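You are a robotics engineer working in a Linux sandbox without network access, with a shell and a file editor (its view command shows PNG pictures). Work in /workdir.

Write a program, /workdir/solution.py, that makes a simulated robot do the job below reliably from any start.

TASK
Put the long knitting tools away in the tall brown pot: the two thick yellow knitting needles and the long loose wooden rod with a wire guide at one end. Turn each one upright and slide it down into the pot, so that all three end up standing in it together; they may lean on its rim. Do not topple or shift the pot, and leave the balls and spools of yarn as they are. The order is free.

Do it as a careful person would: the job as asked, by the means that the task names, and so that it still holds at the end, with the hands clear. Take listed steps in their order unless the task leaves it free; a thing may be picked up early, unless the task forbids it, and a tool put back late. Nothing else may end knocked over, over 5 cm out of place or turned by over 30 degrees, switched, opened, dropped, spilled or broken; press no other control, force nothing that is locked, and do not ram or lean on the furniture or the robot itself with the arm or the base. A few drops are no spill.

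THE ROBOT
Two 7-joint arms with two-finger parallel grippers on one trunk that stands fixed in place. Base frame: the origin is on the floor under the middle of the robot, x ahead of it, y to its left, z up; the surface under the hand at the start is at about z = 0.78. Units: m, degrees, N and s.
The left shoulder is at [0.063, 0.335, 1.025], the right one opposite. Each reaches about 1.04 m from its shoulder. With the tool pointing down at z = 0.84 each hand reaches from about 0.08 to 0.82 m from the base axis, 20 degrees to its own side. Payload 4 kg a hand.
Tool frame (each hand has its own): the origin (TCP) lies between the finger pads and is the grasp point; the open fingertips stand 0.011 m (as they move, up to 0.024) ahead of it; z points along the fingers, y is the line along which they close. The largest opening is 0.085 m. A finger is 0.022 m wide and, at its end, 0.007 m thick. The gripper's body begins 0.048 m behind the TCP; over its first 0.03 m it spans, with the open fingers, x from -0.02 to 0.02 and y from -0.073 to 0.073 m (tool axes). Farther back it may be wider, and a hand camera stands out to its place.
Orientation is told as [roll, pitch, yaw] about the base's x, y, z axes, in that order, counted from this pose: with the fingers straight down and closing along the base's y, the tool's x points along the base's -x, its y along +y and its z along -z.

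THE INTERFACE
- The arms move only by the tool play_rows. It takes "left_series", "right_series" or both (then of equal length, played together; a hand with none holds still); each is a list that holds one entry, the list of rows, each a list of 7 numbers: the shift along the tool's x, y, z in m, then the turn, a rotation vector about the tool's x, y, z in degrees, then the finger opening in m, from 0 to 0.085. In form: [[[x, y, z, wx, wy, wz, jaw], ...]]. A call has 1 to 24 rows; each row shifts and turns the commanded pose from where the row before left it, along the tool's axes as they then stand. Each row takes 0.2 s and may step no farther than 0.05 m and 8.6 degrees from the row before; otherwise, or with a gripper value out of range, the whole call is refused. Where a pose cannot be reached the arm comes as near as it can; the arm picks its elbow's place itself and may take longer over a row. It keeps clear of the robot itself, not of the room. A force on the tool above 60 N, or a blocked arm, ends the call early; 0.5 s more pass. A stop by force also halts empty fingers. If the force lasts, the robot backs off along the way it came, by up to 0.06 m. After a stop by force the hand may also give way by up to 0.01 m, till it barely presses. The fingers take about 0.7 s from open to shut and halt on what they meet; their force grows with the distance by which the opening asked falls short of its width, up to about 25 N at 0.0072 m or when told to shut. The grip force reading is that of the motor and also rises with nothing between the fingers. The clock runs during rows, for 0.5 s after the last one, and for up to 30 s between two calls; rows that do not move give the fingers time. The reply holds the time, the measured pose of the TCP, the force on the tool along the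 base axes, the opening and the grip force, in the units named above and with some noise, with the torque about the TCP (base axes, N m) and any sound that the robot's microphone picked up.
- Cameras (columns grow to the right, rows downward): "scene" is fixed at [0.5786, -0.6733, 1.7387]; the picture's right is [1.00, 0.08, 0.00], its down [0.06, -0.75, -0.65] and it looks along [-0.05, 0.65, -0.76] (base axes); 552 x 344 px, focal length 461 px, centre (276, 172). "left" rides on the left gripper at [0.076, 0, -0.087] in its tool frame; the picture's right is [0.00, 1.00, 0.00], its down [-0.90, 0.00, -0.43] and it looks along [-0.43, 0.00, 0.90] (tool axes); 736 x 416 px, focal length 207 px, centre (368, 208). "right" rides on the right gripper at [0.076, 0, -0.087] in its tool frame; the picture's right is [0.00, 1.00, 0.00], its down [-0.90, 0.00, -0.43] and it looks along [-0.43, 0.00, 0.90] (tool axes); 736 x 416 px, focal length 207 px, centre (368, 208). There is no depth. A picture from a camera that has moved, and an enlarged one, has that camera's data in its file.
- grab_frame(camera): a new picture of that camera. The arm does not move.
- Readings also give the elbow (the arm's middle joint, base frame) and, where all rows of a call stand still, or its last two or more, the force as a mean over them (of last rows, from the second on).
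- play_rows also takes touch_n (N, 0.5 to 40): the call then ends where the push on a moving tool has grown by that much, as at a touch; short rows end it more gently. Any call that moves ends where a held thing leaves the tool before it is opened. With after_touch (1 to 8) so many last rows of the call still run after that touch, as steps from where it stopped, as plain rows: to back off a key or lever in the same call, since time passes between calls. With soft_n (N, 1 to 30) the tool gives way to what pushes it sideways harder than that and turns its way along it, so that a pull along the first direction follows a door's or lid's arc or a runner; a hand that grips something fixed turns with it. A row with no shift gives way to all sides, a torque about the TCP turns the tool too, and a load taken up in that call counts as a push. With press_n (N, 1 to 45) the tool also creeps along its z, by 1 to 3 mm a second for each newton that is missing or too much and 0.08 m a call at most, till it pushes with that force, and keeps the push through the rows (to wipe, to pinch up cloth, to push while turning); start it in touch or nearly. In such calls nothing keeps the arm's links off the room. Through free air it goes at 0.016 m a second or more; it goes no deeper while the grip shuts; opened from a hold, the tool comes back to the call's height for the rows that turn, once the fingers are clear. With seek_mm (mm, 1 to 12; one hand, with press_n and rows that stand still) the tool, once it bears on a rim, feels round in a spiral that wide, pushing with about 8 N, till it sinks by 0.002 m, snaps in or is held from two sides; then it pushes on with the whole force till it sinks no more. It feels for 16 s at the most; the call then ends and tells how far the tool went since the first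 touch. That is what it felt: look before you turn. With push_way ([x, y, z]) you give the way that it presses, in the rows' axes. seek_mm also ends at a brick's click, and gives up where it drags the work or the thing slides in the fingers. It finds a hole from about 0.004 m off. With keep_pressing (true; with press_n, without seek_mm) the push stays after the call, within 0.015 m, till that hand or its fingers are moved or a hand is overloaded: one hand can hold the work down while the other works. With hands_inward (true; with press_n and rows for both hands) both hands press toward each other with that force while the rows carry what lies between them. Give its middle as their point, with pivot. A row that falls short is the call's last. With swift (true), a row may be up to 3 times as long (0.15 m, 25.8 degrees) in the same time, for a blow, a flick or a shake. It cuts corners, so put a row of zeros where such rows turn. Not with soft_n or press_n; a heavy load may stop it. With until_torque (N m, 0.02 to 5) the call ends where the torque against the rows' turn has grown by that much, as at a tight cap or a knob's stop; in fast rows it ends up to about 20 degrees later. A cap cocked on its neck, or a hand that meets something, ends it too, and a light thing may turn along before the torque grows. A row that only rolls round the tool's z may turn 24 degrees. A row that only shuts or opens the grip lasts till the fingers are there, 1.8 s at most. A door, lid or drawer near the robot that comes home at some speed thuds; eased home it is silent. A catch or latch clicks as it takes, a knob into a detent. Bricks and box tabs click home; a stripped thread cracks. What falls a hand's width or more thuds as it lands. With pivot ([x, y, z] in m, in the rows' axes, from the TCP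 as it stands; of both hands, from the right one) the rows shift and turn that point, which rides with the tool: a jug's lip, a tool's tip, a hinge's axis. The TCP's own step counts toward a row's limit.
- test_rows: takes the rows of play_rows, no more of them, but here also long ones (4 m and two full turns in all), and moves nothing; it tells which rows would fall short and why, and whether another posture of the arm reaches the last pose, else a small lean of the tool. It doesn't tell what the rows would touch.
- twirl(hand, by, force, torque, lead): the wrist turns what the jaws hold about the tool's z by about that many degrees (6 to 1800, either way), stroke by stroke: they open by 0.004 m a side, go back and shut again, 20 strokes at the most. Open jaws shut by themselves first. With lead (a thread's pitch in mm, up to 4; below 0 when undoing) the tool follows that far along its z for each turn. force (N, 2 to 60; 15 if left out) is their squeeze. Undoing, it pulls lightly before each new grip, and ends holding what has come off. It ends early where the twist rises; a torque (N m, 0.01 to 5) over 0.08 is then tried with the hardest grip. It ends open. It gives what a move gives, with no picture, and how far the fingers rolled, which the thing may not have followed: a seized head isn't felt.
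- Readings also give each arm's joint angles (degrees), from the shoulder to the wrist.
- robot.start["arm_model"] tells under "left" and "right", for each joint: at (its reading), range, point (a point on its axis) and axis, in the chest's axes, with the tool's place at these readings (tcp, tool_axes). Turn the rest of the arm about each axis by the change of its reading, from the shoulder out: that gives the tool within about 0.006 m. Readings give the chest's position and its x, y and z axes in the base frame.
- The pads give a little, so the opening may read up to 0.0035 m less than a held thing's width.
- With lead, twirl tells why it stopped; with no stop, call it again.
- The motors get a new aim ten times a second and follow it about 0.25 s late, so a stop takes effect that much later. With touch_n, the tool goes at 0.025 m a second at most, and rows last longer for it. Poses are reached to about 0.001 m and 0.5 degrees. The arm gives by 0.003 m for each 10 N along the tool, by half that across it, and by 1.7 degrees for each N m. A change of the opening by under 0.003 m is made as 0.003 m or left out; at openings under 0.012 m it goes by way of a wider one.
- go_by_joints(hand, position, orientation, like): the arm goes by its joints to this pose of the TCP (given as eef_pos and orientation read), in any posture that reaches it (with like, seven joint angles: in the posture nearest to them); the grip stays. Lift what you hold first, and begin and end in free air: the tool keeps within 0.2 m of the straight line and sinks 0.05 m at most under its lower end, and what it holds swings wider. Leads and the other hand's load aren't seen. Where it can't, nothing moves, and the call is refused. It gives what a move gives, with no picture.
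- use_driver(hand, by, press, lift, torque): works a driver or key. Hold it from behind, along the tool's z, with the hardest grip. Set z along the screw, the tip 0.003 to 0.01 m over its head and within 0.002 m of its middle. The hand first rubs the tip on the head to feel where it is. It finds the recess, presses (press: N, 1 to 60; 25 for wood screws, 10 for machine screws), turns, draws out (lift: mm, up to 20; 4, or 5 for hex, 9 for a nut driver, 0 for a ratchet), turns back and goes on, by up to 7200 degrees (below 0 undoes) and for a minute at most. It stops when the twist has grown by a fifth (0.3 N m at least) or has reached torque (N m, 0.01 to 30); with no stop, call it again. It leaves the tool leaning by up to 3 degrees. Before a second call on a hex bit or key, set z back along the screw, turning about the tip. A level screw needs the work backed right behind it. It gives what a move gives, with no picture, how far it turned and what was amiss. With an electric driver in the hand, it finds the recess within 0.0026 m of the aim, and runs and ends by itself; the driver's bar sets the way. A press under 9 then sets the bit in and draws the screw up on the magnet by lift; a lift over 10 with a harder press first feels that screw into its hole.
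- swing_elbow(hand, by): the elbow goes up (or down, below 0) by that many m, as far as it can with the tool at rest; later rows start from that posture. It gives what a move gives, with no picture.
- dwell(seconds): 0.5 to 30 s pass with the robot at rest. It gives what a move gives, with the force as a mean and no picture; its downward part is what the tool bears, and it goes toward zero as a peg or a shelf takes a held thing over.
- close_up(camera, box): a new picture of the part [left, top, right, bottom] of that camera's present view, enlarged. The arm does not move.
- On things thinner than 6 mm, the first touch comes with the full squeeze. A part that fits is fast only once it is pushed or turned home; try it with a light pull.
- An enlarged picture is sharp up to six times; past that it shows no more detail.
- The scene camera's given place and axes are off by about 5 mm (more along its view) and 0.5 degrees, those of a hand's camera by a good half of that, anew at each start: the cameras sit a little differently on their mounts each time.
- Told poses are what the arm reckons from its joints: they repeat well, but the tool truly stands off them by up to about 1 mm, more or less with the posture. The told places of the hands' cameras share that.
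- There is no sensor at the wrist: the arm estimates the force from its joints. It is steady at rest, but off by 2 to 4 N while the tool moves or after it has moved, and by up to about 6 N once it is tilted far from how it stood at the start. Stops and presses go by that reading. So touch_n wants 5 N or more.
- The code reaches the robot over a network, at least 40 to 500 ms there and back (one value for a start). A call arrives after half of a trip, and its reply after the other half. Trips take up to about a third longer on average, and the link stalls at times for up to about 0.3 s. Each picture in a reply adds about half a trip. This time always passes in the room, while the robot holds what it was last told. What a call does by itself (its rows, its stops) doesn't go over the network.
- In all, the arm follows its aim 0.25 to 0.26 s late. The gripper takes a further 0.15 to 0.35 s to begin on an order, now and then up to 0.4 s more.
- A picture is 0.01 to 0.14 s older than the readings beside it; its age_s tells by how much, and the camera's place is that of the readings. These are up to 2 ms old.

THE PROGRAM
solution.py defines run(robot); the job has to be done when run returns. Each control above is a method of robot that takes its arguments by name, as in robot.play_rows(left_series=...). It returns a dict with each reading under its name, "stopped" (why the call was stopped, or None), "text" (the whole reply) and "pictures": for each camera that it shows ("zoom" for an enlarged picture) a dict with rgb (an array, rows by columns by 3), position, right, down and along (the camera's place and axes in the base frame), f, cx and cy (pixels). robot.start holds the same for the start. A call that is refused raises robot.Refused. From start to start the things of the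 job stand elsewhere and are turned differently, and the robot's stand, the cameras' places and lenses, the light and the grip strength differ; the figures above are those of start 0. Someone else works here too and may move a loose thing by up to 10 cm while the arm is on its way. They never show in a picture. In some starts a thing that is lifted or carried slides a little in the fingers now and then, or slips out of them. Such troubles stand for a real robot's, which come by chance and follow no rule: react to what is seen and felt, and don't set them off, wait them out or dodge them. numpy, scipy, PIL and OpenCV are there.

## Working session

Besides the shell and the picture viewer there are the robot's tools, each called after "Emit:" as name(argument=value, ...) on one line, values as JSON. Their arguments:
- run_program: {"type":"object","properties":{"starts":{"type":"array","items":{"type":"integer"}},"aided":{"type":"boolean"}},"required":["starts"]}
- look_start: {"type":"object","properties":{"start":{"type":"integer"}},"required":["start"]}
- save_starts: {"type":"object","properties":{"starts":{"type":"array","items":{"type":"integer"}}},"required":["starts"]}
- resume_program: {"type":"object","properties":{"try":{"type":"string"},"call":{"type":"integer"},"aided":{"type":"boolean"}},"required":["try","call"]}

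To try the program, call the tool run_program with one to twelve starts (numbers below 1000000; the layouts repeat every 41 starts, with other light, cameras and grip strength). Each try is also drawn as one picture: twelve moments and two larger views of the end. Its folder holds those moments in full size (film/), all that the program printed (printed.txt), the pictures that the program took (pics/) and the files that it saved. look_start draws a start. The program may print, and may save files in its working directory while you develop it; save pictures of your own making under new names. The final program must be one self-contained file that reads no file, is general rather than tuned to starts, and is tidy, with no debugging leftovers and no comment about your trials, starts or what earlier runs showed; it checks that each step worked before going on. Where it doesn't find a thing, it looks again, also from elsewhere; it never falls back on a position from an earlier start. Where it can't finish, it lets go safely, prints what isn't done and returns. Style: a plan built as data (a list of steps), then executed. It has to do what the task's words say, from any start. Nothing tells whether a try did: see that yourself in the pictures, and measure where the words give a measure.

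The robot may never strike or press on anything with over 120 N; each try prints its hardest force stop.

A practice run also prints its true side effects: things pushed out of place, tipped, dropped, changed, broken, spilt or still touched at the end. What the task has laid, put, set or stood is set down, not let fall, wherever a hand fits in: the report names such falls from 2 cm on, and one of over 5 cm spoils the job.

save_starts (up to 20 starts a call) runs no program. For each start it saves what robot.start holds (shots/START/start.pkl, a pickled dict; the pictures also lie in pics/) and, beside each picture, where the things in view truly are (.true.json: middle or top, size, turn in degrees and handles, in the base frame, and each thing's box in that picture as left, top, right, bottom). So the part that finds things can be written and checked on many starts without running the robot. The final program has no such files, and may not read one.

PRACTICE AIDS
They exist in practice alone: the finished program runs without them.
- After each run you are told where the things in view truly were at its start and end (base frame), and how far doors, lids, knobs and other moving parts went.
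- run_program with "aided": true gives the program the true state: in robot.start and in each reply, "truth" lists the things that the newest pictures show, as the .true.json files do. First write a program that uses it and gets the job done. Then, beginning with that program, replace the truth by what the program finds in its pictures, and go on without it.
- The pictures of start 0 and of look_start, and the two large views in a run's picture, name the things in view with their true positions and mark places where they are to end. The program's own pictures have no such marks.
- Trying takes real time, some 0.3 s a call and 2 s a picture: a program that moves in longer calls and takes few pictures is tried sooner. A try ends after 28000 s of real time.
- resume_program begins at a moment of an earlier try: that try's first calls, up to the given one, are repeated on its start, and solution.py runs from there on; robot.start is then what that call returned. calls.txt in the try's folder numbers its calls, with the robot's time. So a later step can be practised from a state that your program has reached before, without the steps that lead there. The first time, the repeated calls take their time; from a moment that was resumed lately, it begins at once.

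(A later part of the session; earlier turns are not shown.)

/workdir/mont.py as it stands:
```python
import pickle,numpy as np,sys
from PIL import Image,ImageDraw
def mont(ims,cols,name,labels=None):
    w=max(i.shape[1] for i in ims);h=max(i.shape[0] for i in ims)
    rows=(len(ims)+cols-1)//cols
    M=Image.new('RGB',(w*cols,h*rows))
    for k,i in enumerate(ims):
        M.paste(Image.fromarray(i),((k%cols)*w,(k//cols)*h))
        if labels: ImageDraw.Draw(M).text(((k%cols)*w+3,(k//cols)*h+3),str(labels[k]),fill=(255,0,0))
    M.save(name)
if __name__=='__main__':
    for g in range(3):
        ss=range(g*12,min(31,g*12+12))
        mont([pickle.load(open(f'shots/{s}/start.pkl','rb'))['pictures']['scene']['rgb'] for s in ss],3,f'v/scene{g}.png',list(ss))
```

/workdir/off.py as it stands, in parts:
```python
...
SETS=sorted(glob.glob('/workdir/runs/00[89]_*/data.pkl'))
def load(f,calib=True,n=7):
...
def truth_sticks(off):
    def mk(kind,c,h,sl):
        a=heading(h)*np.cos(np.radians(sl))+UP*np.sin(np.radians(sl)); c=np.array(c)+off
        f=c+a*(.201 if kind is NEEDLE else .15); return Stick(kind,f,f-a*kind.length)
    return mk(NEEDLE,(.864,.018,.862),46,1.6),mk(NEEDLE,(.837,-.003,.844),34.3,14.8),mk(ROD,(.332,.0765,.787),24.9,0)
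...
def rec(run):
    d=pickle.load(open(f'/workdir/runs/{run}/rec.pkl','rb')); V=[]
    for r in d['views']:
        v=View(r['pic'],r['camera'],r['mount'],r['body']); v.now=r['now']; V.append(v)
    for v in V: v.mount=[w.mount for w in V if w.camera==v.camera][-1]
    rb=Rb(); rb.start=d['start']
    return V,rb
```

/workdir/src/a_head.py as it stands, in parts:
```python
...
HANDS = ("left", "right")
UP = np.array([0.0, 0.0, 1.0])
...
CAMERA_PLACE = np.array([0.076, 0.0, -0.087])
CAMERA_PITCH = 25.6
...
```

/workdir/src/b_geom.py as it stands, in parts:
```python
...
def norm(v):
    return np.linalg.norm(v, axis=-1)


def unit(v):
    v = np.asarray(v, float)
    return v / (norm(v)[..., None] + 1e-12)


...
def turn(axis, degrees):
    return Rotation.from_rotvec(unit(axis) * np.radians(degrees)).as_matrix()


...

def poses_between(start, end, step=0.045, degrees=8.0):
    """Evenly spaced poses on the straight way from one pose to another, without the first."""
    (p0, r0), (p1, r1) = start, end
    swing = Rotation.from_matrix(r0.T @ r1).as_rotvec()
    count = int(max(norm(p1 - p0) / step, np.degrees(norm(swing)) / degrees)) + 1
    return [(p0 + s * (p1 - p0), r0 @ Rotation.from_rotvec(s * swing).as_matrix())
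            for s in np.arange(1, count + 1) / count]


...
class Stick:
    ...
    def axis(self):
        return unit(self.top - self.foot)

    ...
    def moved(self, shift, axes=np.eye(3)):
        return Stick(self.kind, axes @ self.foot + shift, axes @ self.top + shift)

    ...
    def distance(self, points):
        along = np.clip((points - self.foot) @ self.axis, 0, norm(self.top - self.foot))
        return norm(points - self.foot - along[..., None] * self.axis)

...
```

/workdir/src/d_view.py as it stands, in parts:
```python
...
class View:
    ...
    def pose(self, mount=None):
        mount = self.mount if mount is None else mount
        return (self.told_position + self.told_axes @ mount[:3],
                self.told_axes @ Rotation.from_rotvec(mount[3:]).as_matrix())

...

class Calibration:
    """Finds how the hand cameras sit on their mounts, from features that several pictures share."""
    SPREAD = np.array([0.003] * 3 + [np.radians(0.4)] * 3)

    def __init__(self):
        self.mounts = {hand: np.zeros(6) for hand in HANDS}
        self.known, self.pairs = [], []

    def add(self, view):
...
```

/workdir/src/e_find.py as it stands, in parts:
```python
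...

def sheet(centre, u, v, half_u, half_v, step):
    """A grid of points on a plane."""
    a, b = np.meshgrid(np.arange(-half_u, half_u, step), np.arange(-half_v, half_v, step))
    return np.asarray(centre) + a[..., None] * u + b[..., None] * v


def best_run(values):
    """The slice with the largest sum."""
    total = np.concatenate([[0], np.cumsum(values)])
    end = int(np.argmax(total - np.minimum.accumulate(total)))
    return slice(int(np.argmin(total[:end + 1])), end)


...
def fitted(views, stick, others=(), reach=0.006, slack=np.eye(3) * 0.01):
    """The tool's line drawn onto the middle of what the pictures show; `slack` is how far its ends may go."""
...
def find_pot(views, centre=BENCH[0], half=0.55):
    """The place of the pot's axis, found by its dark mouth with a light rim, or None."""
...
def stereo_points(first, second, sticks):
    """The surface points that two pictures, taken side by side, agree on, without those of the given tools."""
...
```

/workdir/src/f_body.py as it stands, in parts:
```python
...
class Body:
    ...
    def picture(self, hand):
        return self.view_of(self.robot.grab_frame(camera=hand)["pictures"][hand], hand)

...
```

View /workdir/runs/011_start1/film.png

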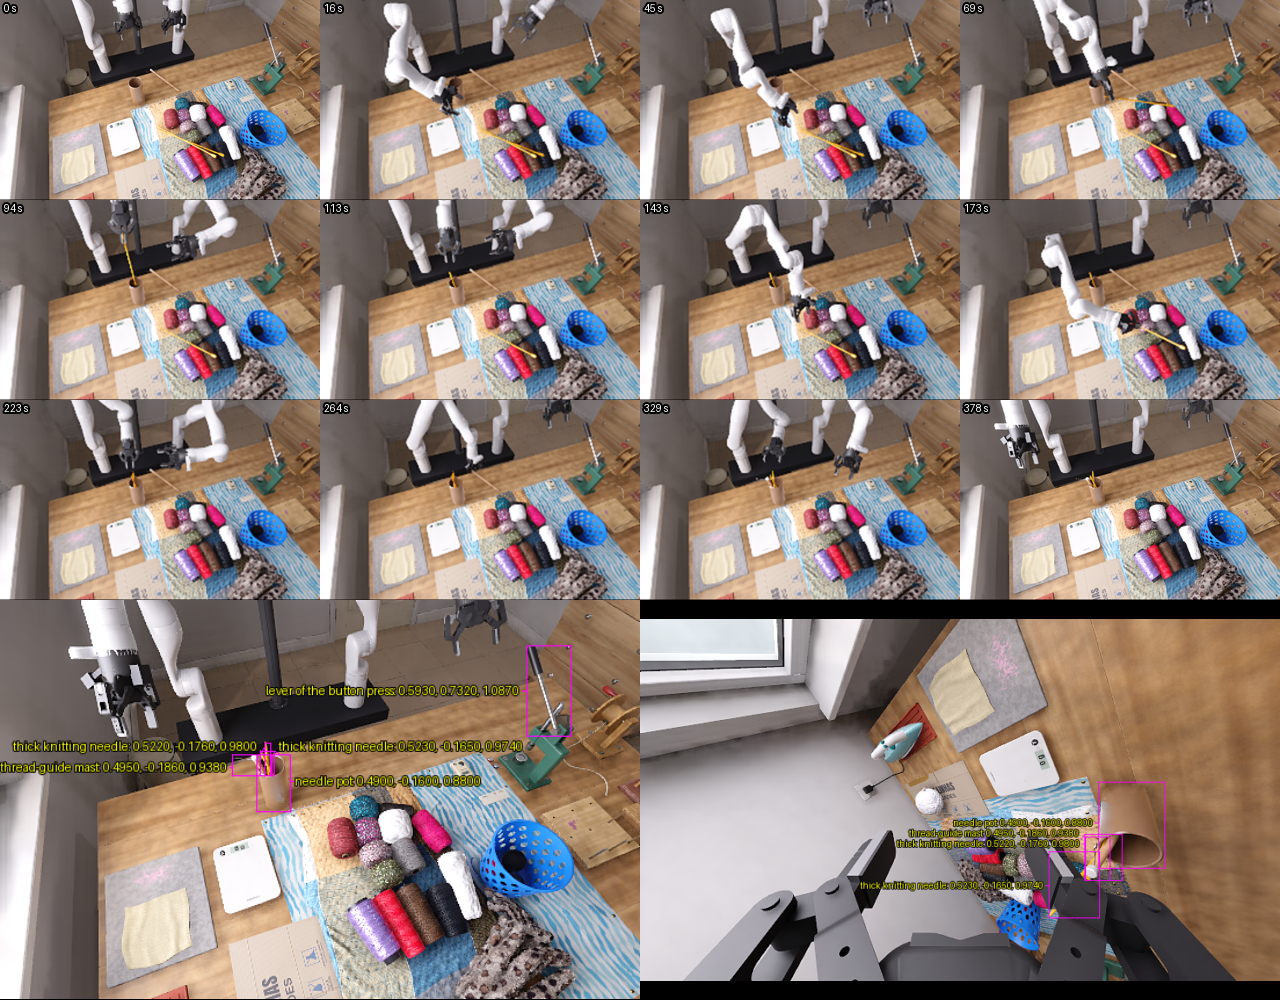

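```bash
cd /workdir; cat > t16.py <<'EOF'
from off import *
from mont import mont
ims=[];lab=[]
for f in SETS[:6]:
    V,cal,off=load(f,'cache')
    vs=[v for v in V if v.camera=='right']; m=np.mean([v.rgb for v in vs[:3]],0).astype(np.uint8)
    Rc=turn((0,1,0),-CAMERA_PITCH)@np.array([[0,-1,0],[1,0,0],[0,0,1.]])  # camera axes in the tool frame
    mo=cal.mounts['right']; P=CAMERA_PLACE+Rc@mo[:3]; A=Rc@Rotation.from_rotvec(mo[3:]).as_matrix(); v=vs[0]
    for s in(-1,1):
        c=int(368+s*88); crop=cv2.resize(m[225:300,c-35:c+35],None,fx=5,fy=5,interpolation=cv2.INTER_CUBIC)
        for x in(-.011,.011):
            for y in(.0426,.0496):
                for z in (.011,-.01):
                    l=(np.array([x,s*y,z])-P)@A; px=v.centre+v.f*l[:2]/l[2]
                    cv2.circle(crop,tuple(int(round(a)) for a in ((px-[c-35,225]+.5)*5-.5)),2,(0,255,0),-1)
        ims.append(crop); lab.append(f[17:-9]+' '+str(np.round(mo[:3]*1000,1))+f' f{v.f:.0f}')
mont(ims,4,'v/a.png',lab)
EOF
python3 t16.py; grep -v "marks\|pot score\|guesses\|pot \[\|STEP" runs/011_start1/log.txt | cut -c1-250
```

```text
[6 cpu 6] lying <kni foot [1.055 0.163 0.867] top [ 0.788 -0.113  0.858] h -134 el -1> <kni foot [1.048 0.107 0.897] top [ 0.742 -0.102  0.798] h -146 el -15> <woo foot [0.515 0.138 0.791] top [0.243 0.012 0.791] h -155 el -0>
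[6 cpu 10] grasp right [ 0.    35.     1.     0.     0.05   0.008] cost 0.64 own 0.39 height 0.05059641129427561 [  4.0621  42.2242  -3.0457  68.3322 -30.0026  44.3647  57.1851]
[9 cpu 11] close <kni foot [ 0.781 -0.12   0.857] top [1.048 0.156 0.868] h 46 el 2> <kni foot [ 0.741 -0.102  0.799] top [1.049 0.106 0.898] h 34 el 15>
[9 cpu 15] grasp right [ 0.    35.     1.     0.     0.03   0.008] cost 0.49 own 0.45 height 0.04920983992664829 [  1.1487  39.264   -4.3074  74.7362 -32.2152  42.0987  61.7802]
[10 cpu 15] recheck 0.7 [ 0.0009 -0.0009  0.    ] [-0.0001  0.0001 -0.    ]
[10 cpu 15] left 0.0007735123935551213 [0.0005 0.0004 0.0004]
[10 cpu 15] width 0.0069
[13 cpu 17] held <kni foot [ 0.49  -0.164  1.018] top [ 0.488 -0.161  1.402] h 132 el 90> [-0.0002 -0.0037 -0.012 ] [-0.0015 -0.     -0.012 ]
[13 cpu 17] standing
[13 cpu 17] way in [-0.018  0.006  0.785] [-0.002 -0.002  0.98 ] [ 0.0287 -0.0104  0.98  ] room 0.015026334038989727 0.01 0.08
[14 cpu 17] glance 0.88 [ 0.0002 -0.     -0.003 ] [-0.      0.0001 -0.003 ]
[15 cpu 17] glance 0.87 [ 0.001  -0.0004  0.0089] [ 0.0005 -0.0003  0.009 ]
[15 cpu 17] stopped right 104.5 stopped in row 13 (right hand): the force on the tool changed by as much as was asked; the commanded pose now lies on the row's line, as far along as  [-0.5, -2.3, -2.6]
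[15 cpu 17] down [-0.0191  0.0049  0.7869]
[18 cpu 17] standing <kni foot [ 0.473 -0.153  0.785] top [ 0.568 -0.189  1.155] h -21 el 75>
[18 cpu 21] grasp right [ 0.    12.     1.    18.     0.11   0.008] cost 1.17 own 0.62 height 0.008006688871762813 [38.2003 45.7053 20.7159 61.5734 -0.4831 45.4593  6.6952]
[21 cpu 23] close <kni foot [ 0.738 -0.103  0.8  ] top [1.048 0.104 0.893] h 34 el 14>
[21 cpu 27] grasp right [  0.     35.      1.    -36.      0.135   0.008] cost 1.89 own 1.27 height 0.00974372785757649 [-10.4364  55.825  -11.1679  55.3095 -55.9861  61.5968  56.925 ]
[22 cpu 27] recheck 0.89 [-0.0011  0.0011  0.001 ] [ 0.002  -0.0021 -0.002 ]
[22 cpu 27] left 0.0012387310409069164 [ 0.0004  0.0007 -0.001 ]
[22 cpu 27] width 0.0069
[25 cpu 29] held <kni foot [ 0.49  -0.163  1.033] top [ 0.491 -0.162  1.417] h 61 el 90> [-0.0009 -0.0007  0.003 ] [-0.0003 -0.0004  0.003 ]
[25 cpu 29] standing <kni foot [ 0.472 -0.153  0.785] top [ 0.568 -0.188  1.155] h -20 el 75>
[25 cpu 30] way in [-0.014 -0.018  0.785] [-0.01  -0.014  0.98 ] [-0.0076 -0.022   0.98  ] room 0.010795349465914754 0.01 0.023898188534658485
[26 cpu 30] glance 0.9 [ 0.0005 -0.0001 -0.    ] [ 0.0001 -0.     -0.    ]
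[27 cpu 30] glance 0.89 [ 0.0008 -0.0002 -0.    ] [-0.0002  0.      0.    ]
[27 cpu 30] stopped right 214.1 stopped in row 12 (right hand): the force on the tool changed by as much as was asked; the commanded pose now lies on the row's line, as far along as  [-0.7, -2.6, -0.8]
[27 cpu 30] down [-0.0135 -0.0182  0.7893]
[30 cpu 30] standing <kni foot [ 0.468 -0.178  0.785] top [ 0.568 -0.172  1.156] h 4 el 75> <kni foot [ 0.454 -0.16   0.785] top [ 0.584 -0.182  1.146] h -9 el 70>
[30 cpu 32] grasp right [0.     0.     1.     0.     0.035  0.0185] cost 2.08 own 1.37 height 0.002246775760009645 [ 57.6719  20.4174  -1.5132 100.3492   0.6159  59.2363 -34.5908]
[33 cpu 33] close <woo foot [0.237 0.01  0.79 ] top [0.51  0.136 0.788] h 25 el -0>
[33 cpu 35] grasp right [0.     0.     1.     0.     0.035  0.0185] cost 1.46 own 1.2 height 0.004364404979222858 [ 56.3928  20.3422  -3.4966 100.696    1.1003  59.3838 -35.3468]
[34 cpu 35] recheck 0.84 [-0.0003  0.0006  0.    ] [-0.  0.  0.]
[34 cpu 35] left 0.0008577614305204162 [-0.0007  0.0003  0.0004]
[34 cpu 35] width 0.0132
[37 cpu 37] held <woo foot [ 0.493 -0.161  1.045] top [ 0.489 -0.171  1.345] h -111 el 88> [ 0.0022 -0.0011  0.0151] [-0.0011 -0.0106  0.0149]
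[37 cpu 38] standing <kni foot [ 0.465 -0.173  0.785] top [ 0.569 -0.174  1.155] h -0 el 74> <kni foot [ 0.461 -0.138  0.785] top [ 0.584 -0.185  1.146] h -21 el 70>
[37 cpu 38] way in [-0.022  0.006  0.785] [-0.022 -0.006  0.98 ] [-0.0047 -0.0266  0.98  ] room 0.005196491498017246 -0.0002905684500180451 0.022246650387799893
[38 cpu 39] glance 0.37 [-0.0004 -0.001   0.021 ] [ 0.0011 -0.0019  0.0209]
[39 cpu 39] glance 0.63 [ 0.0033 -0.0002 -0.03  ] [-0.0013  0.0026 -0.0299]
[39 cpu 39] stopped right 309.0 stopped in row 5 (right hand): the force on the tool changed by as much as was asked; the commanded pose now lies on the row's line, as far along as t [-1.2, -2.6, -4.1]
[39 cpu 39] down [-0.0218  0.0035  0.8073]
[42 cpu 39] standing <kni foot [ 0.465 -0.164  0.785] top [ 0.568 -0.177  1.155] h -7 el 74> <kni foot [ 0.466 -0.14   0.785] top [ 0.581 -0.19   1.148] h -23 el 71>
[42 cpu 39] SETBACK not all that was put in is seen to stand in the pot
[49 cpu 44] standing <kni foot [ 0.464 -0.119  0.785] top [ 0.574 -0.224  1.137] h -44 el 67> <kni foot [ 0.462 -0.2    0.785] top [ 0.57  -0.143  1.149] h 28 el 71> <woo foot [ 0.471 -0.157  0.785] top [ 0.521 -0.202  1.077] h -42 el 77>
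[49 cpu 44] lying
[49 cpu 44] END 377.6
```

View /workdir/v/a.png

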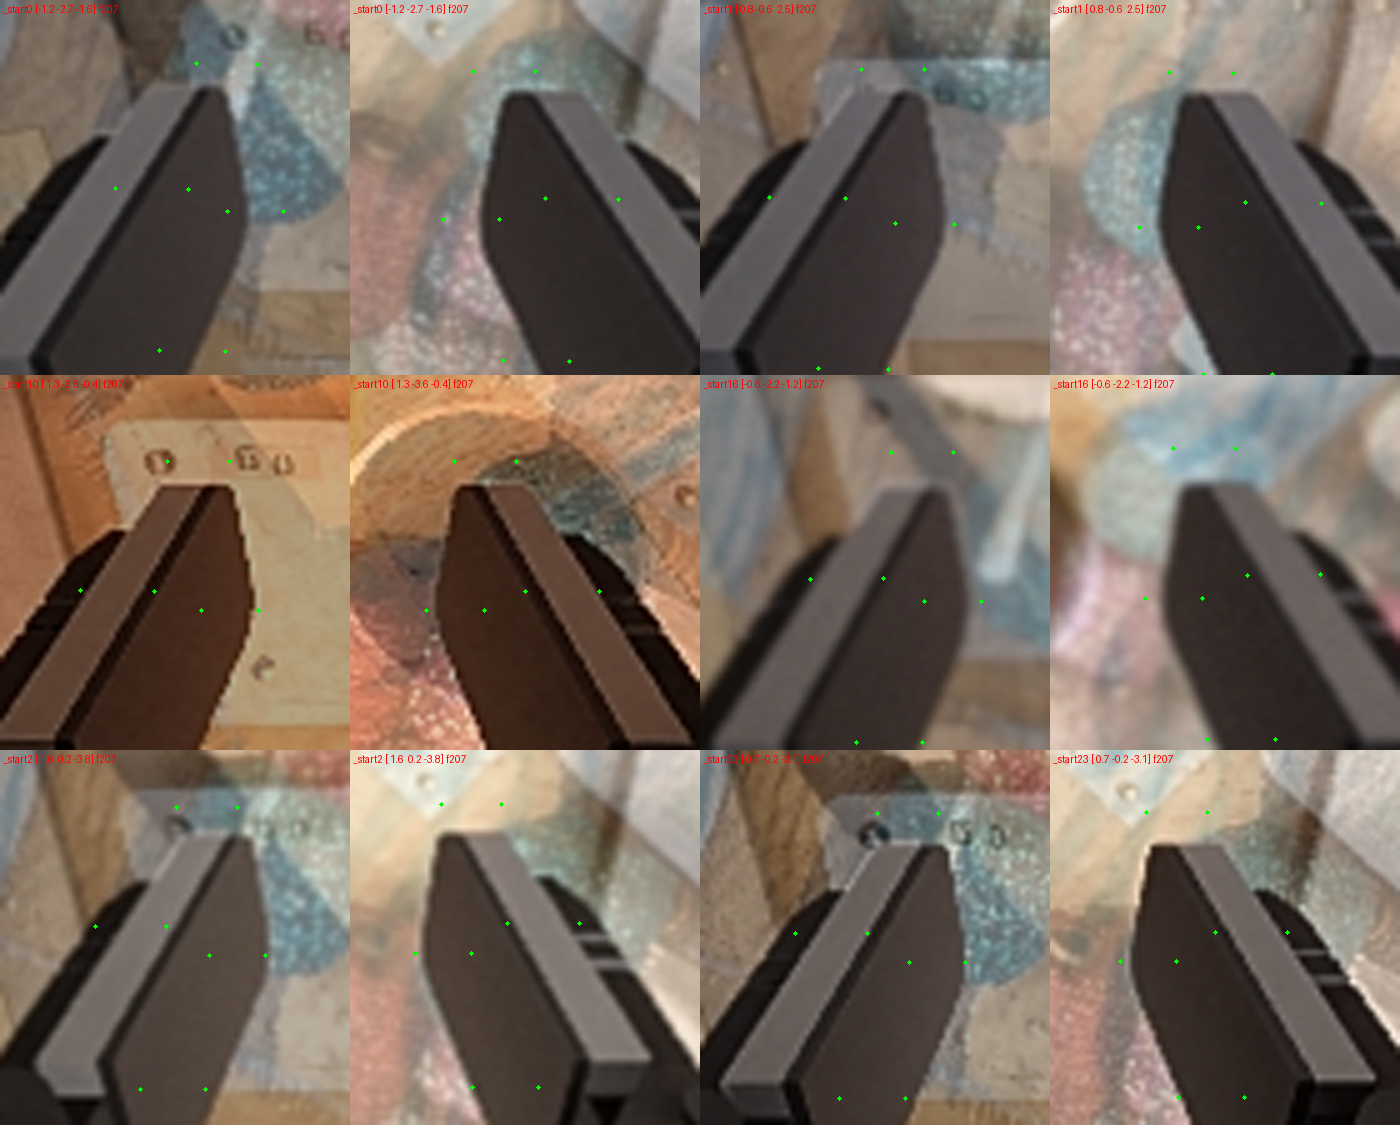

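```bash
cd /workdir; cat > sv.py <<'EOF'
from off import *
from mont import mont
import sys
# usage: sv.py out cols run:i,j,k ...
ims=[];lab=[]
for a in sys.argv[3:]:
    run,idx=a.split(':'); d=pickle.load(open(f'/workdir/runs/{run}/rec.pkl','rb'))['views']
    for i in map(int,idx.split(',')): ims.append(d[i]['pic']['rgb']); lab.append(f"{run} {i} {d[i]['camera']} t={d[i]['now']['clock']} {np.round(d[i]['pic']['position'],2)}")
mont(ims,int(sys.argv[2]),'v/'+sys.argv[1]+'.png',lab)
EOF
python3 sv.py a 2 011_start0:12,65 011_start1:36,37,38,41
```

```text
(no output)
```

View /workdir/v/a.png

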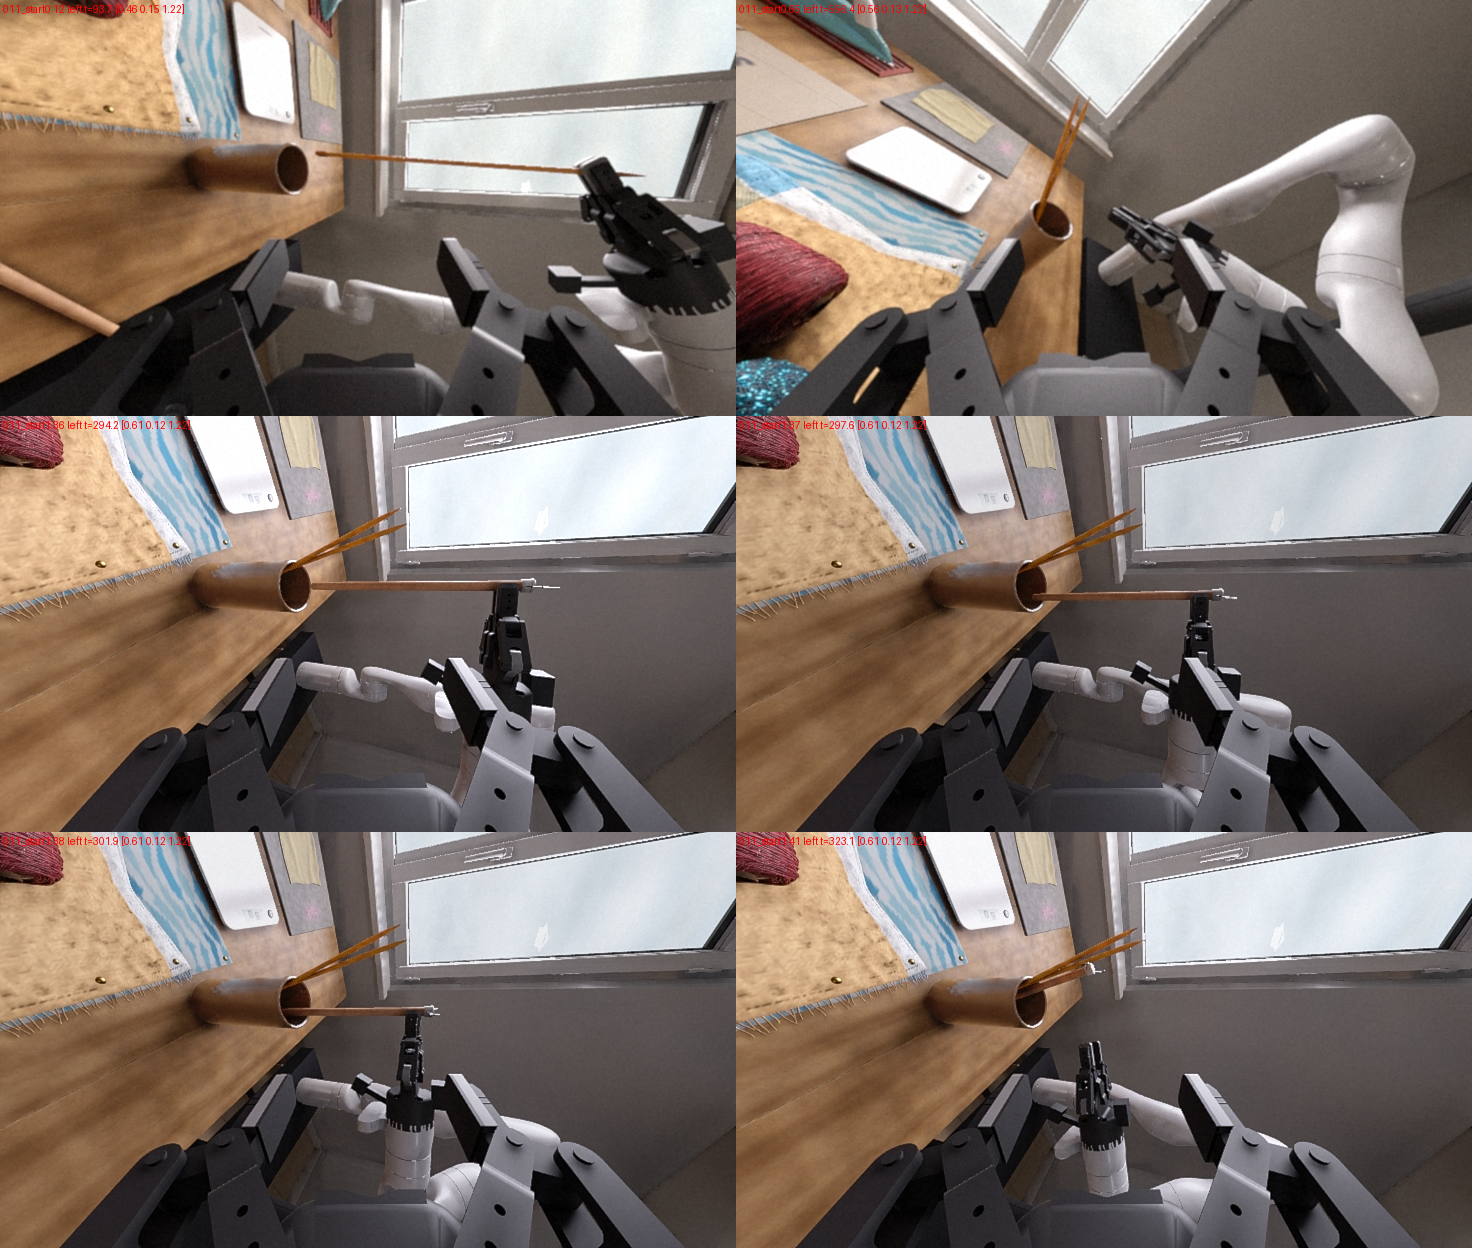

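```bash
cd /workdir; python3 - <<'EOF'
s=open('src/d_view.py').read()
a=s.index('class Calibration')
s=s[:a]+'''def in_camera(points, mount):
    """Where points of the tool frame fall in that hand's picture, as slopes from its axis."""
    axes = turn((0, 1, 0), -CAMERA_PITCH) @ turn(UP, 90)
    local = (points - CAMERA_PLACE - axes @ mount[:3]) @ axes @ Rotation.from_rotvec(mount[3:]).as_matrix()
    return local[..., :2] / local[..., 2:]


class Calibration:
    """Finds how the hand cameras sit on their mounts, from the open fingertips and from what pictures share."""
    SPREAD = np.array([0.003, 0.003, 0.006] + [np.radians(0.4)] * 3)
    PAD_OUTLINE = np.array([(0.0105, 0.049, 0.0085), (0.0105, 0.043, 0.0085), (-0.0105, 0.043, 0.0085), (-0.0105, 0.043, -0.01)])

    def __init__(self):
        self.mounts = {hand: np.zeros(6) for hand in HANDS}
        self.known, self.pairs = [], []

    def add(self, view):
        free = cv2.erode(np.isinf(view.robot_range).astype(np.uint8), np.ones((5, 5), np.uint8))
        free = cv2.resize(free, tuple(view.size), interpolation=cv2.INTER_NEAREST)
        finder = cv2.SIFT_create(1500, contrastThreshold=0.02, enable_precise_upscale=True)
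        spots, marks = finder.detectAndCompute(cv2.cvtColor(view.rgb, cv2.COLOR_RGB2GRAY), free)
        if len(spots) < 20:
            return
        rays = view.rays(np.array([spot.pt for spot in spots]))
        for other, other_rays, other_marks in self.known:
            if norm(view.position - other.position) < 0.04:
                continue
            matches = np.array([(a.queryIdx, a.trainIdx) for a, b in cv2.BFMatcher().knnMatch(marks, other_marks, 2)
                                if a.distance < 0.75 * b.distance], int).reshape(-1, 2)
            pair = (view, rays[matches[:, 0]], other, other_rays[matches[:, 1]])
            fitting = np.flatnonzero(np.abs(self._misses(pair, self.mounts)) < 0.035)
            if len(fitting) >= 12:
                chosen = np.random.default_rng(0).permutation(fitting)[:60]
                self.pairs.append((view, pair[1][chosen], other, pair[3][chosen]))
        self.known.append((view, rays, marks))

    @staticmethod
    def _misses(pair, mounts):
        """The angles by which matched rays miss each other."""
        view, rays, other, other_rays = pair
        (p0, a0), (p1, a1) = view.pose(mounts[view.camera]), other.pose(mounts[other.camera])
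        n0, n1 = np.cross(p1 - p0, rays @ a0.T), np.cross(p1 - p0, other_rays @ a1.T)
        return np.sum(n0 * (other_rays @ a1.T), 1) / np.sqrt(norm(n0) ** 2 + norm(n1) ** 2 + 1e-12)

    def _fingertips(self):
        """For each finger: its hand, its outline, and where the middle of that lies in the mean picture."""
        shifts = sheet((0, 0), (1, 0), (0, 1), 14, 14, 0.25).reshape(-1, 1, 2)
        for hand, side in itertools.product(HANDS, (-1, 1)):
            views = [view for view, _, _ in self.known if view.camera == hand]
            if not views:
                continue
            grey = np.mean([view.rgb.mean(-1) for view in views], 0).astype(np.float32)
            outline = self.PAD_OUTLINE * (1, side, 1)
            corners = in_camera(outline, self.mounts[hand]) * views[0].f + views[0].centre
            points = np.linspace(corners[:-1], corners[1:], 12, axis=1)[:, 2:-2].reshape(-1, 2)
            outward = np.repeat(side * unit(np.diff(corners, axis=0))[:, ::-1] * (-1, 1), 8, 0)
            outer, inner = (cv2.remap(grey, np.float32(points + shifts + s * outward), None, cv2.INTER_CUBIC) for s in (1, -1))
            shift = shifts[np.argmax(np.tanh((outer - inner) / 60).sum(1)), 0]
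            yield hand, outline, (corners.mean(0) + shift - views[0].centre) / views[0].f

    def solve(self):
        def residuals(x):
            mounts = dict(zip(HANDS, x.reshape(2, 6) * self.SPREAD))
            return np.concatenate([x] + [self._misses(pair, mounts) / 0.002 for pair in self.pairs])

        def finger_residuals(x):
            mounts = dict(zip(HANDS, x.reshape(2, 6) * self.SPREAD))
            return np.concatenate([(in_camera(outline, mounts[hand]).mean(0) - seen) / (0.0005, 0.002)
                                   for hand, outline, seen in fingertips])

        x = np.concatenate([self.mounts[hand] / self.SPREAD for hand in HANDS])
        for loss in ("soft_l1", "cauchy"):
            fingertips = list(self._fingertips())
            x = least_squares(lambda x: np.concatenate([residuals(x), np.tile(finger_residuals(x) / 10, 100)]),
                              x, loss=loss, f_scale=1.5, max_nfev=15).x
            for hand, mount in zip(HANDS, x.reshape(2, 6) * self.SPREAD):
                self.mounts[hand][:] = mount
        self.debug = finger_residuals(x).reshape(-1, 2) * (0.0005, 0.002) * 207  # DEV


'''
open('src/d_view.py','w').write(s)
s=open('src/e_find.py').read()
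a=s.index('def sheet'); b=s.index('def best_run')
sheet=s[a:b]; s=s[:a]+s[b:]
open('src/e_find.py','w').write(s)
s=open('src/b_geom.py').read()
s=s.replace('def poses_between',sheet+'def poses_between')
open('src/b_geom.py','w').write(s)
EOF
cat > t11.py <<'EOF'
from off import *
import sys
def err(s,t,at):
    p=t.top+at*t.axis   # point near the near end
    d=s.foot+((p-s.foot)@s.axis)*s.axis-p
    n=unit(np.cross(UP,-t.axis))
    return d@n*1000,d[2]*1000
E=[]
for f in SETS:
    V,cal,off=load(f,False); A,B,R=truth_sticks(off)
    for i in range(6): cal.add(V[i])
    t=time.time(); cal.solve(); t=time.time()-t
    a,b=[s.moved(np.array([.002,-.003,.003])) for s in (A,B)]; r=R.moved(np.array([.002,-.003,.003]))
    for k in range(2):
        a=fitted(V[7:10],a,[b]); b=fitted(V[7:10],b,[a])
    r=fitted(V[10:13],r,reach=.01)
    P=stereo_points(V[10],V[12],[]); P=P[(R.distance(P)<.06)&(R.distance(P)>.02)&(P[:,0]>.27+off[0])]
    E.append([*err(a,A,-.07),*err(r,R,-.05),(np.median(P[:,2])-.78)*1000,*(find_pot(V[:6])-off-[.44,-.16,0])[:2]*1000,*cal.mounts['right'][:3]*1000,*cal.mounts['left'][:3]*1000,*cal.debug[2:].ravel()])
    print(f[17:-9].ljust(8),np.round(E[-1],1),round(t,1))
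print(np.round(np.mean(E,0),1),np.round(np.std(E,0),1),sep='\n')
EOF
python3 t11.py; ls runs/00[5-7]*/pics | grep zoom | head
```

```text
_start0  [ 0.1  4.9  4.2  6.5  2.  -0.1  0.6 -1.4 -1.5  5.4  2.3  0.3  2.4 -0.  -1.1  0.1  0.4] 0.5
_start1  [ 1.1  2.5  1.1  4.6  5.7 -0.3 -1.4  0.2 -0.8  2.2 -0.8 -1.1  0.7 -0.  -0.4 -0.   0.1] 0.4
_start10 [ 3.   3.8  1.6  4.8  6.7 -1.1 -0.8  1.3 -4.7 -2.4 -2.9 -2.1 -3.9 -0.  -0.   0.  -0.6] 0.4
_start16 [ 1.8  4.5  1.3  4.9  4.2 -0.4  0.4 -0.9 -4.1 -0.9  0.5  0.6 -1.6 -0.  -0.7  0.   0.2] 0.5
_start2  [ 2.   1.8  2.3  2.7  4.6  0.6  0.6  1.  -2.4 -8.  -0.9 -3.5 -7.7 -0.  -0.7  0.   0.3] 0.5
_start23 [ 2.5  2.4  2.4  4.6  3.5 -0.2 -0.   0.1 -2.7 -5.8 -1.6 -5.7 -2.2 -0.  -0.3  0.   0. ] 0.4
_start25 [  0.9   2.3   0.3   5.4   4.7  -0.   -1.3   0.9  -0.4 -10.   -2.3  -1.8  -6.9  -0.1   0.1   0.1   0.1] 0.6
_start3  [-1.6  2.2 -0.5  3.   6.   0.6 -3.  -1.1 -3.7  4.6 -1.4 -0.1 -3.6  0.  -0.4 -0.   0.2] 0.4
_start30 [-0.4  2.6 -1.4  6.3  3.2  1.4 -1.8  1.4 -3.4 -7.2 -1.8 -0.1 -2.2  0.  -0.6  0.   0.2] 0.5
_start6  [-1.3  3.5 -0.8  5.8  6.3  1.3 -2.3 -2.4 -2.9  2.3  1.3 -1.2 -0.6 -0.  -0.6  0.   0.3] 0.4
_start9  [ 2.4  3.   1.8  5.7  4.5 -0.5  0.8  0.7  0.4 -2.4 -3.2 -1.2 -1.8 -0.  -0.1  0.  -0.3] 0.4
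[ 1.   3.   1.1  4.9  4.7  0.1 -0.8 -0.  -2.4 -2.  -1.  -1.5 -2.5 -0.  -0.4  0.   0.1]
[1.5 0.9 1.5 1.2 1.4 0.7 1.2 1.2 1.6 5.  1.7 1.8 2.8 0.  0.3 0.  0.3]
023_zoom.json
023_zoom.png
026_zoom.json
026_zoom.png
029_zoom.json
029_zoom.png
033_zoom.json
033_zoom.png
```

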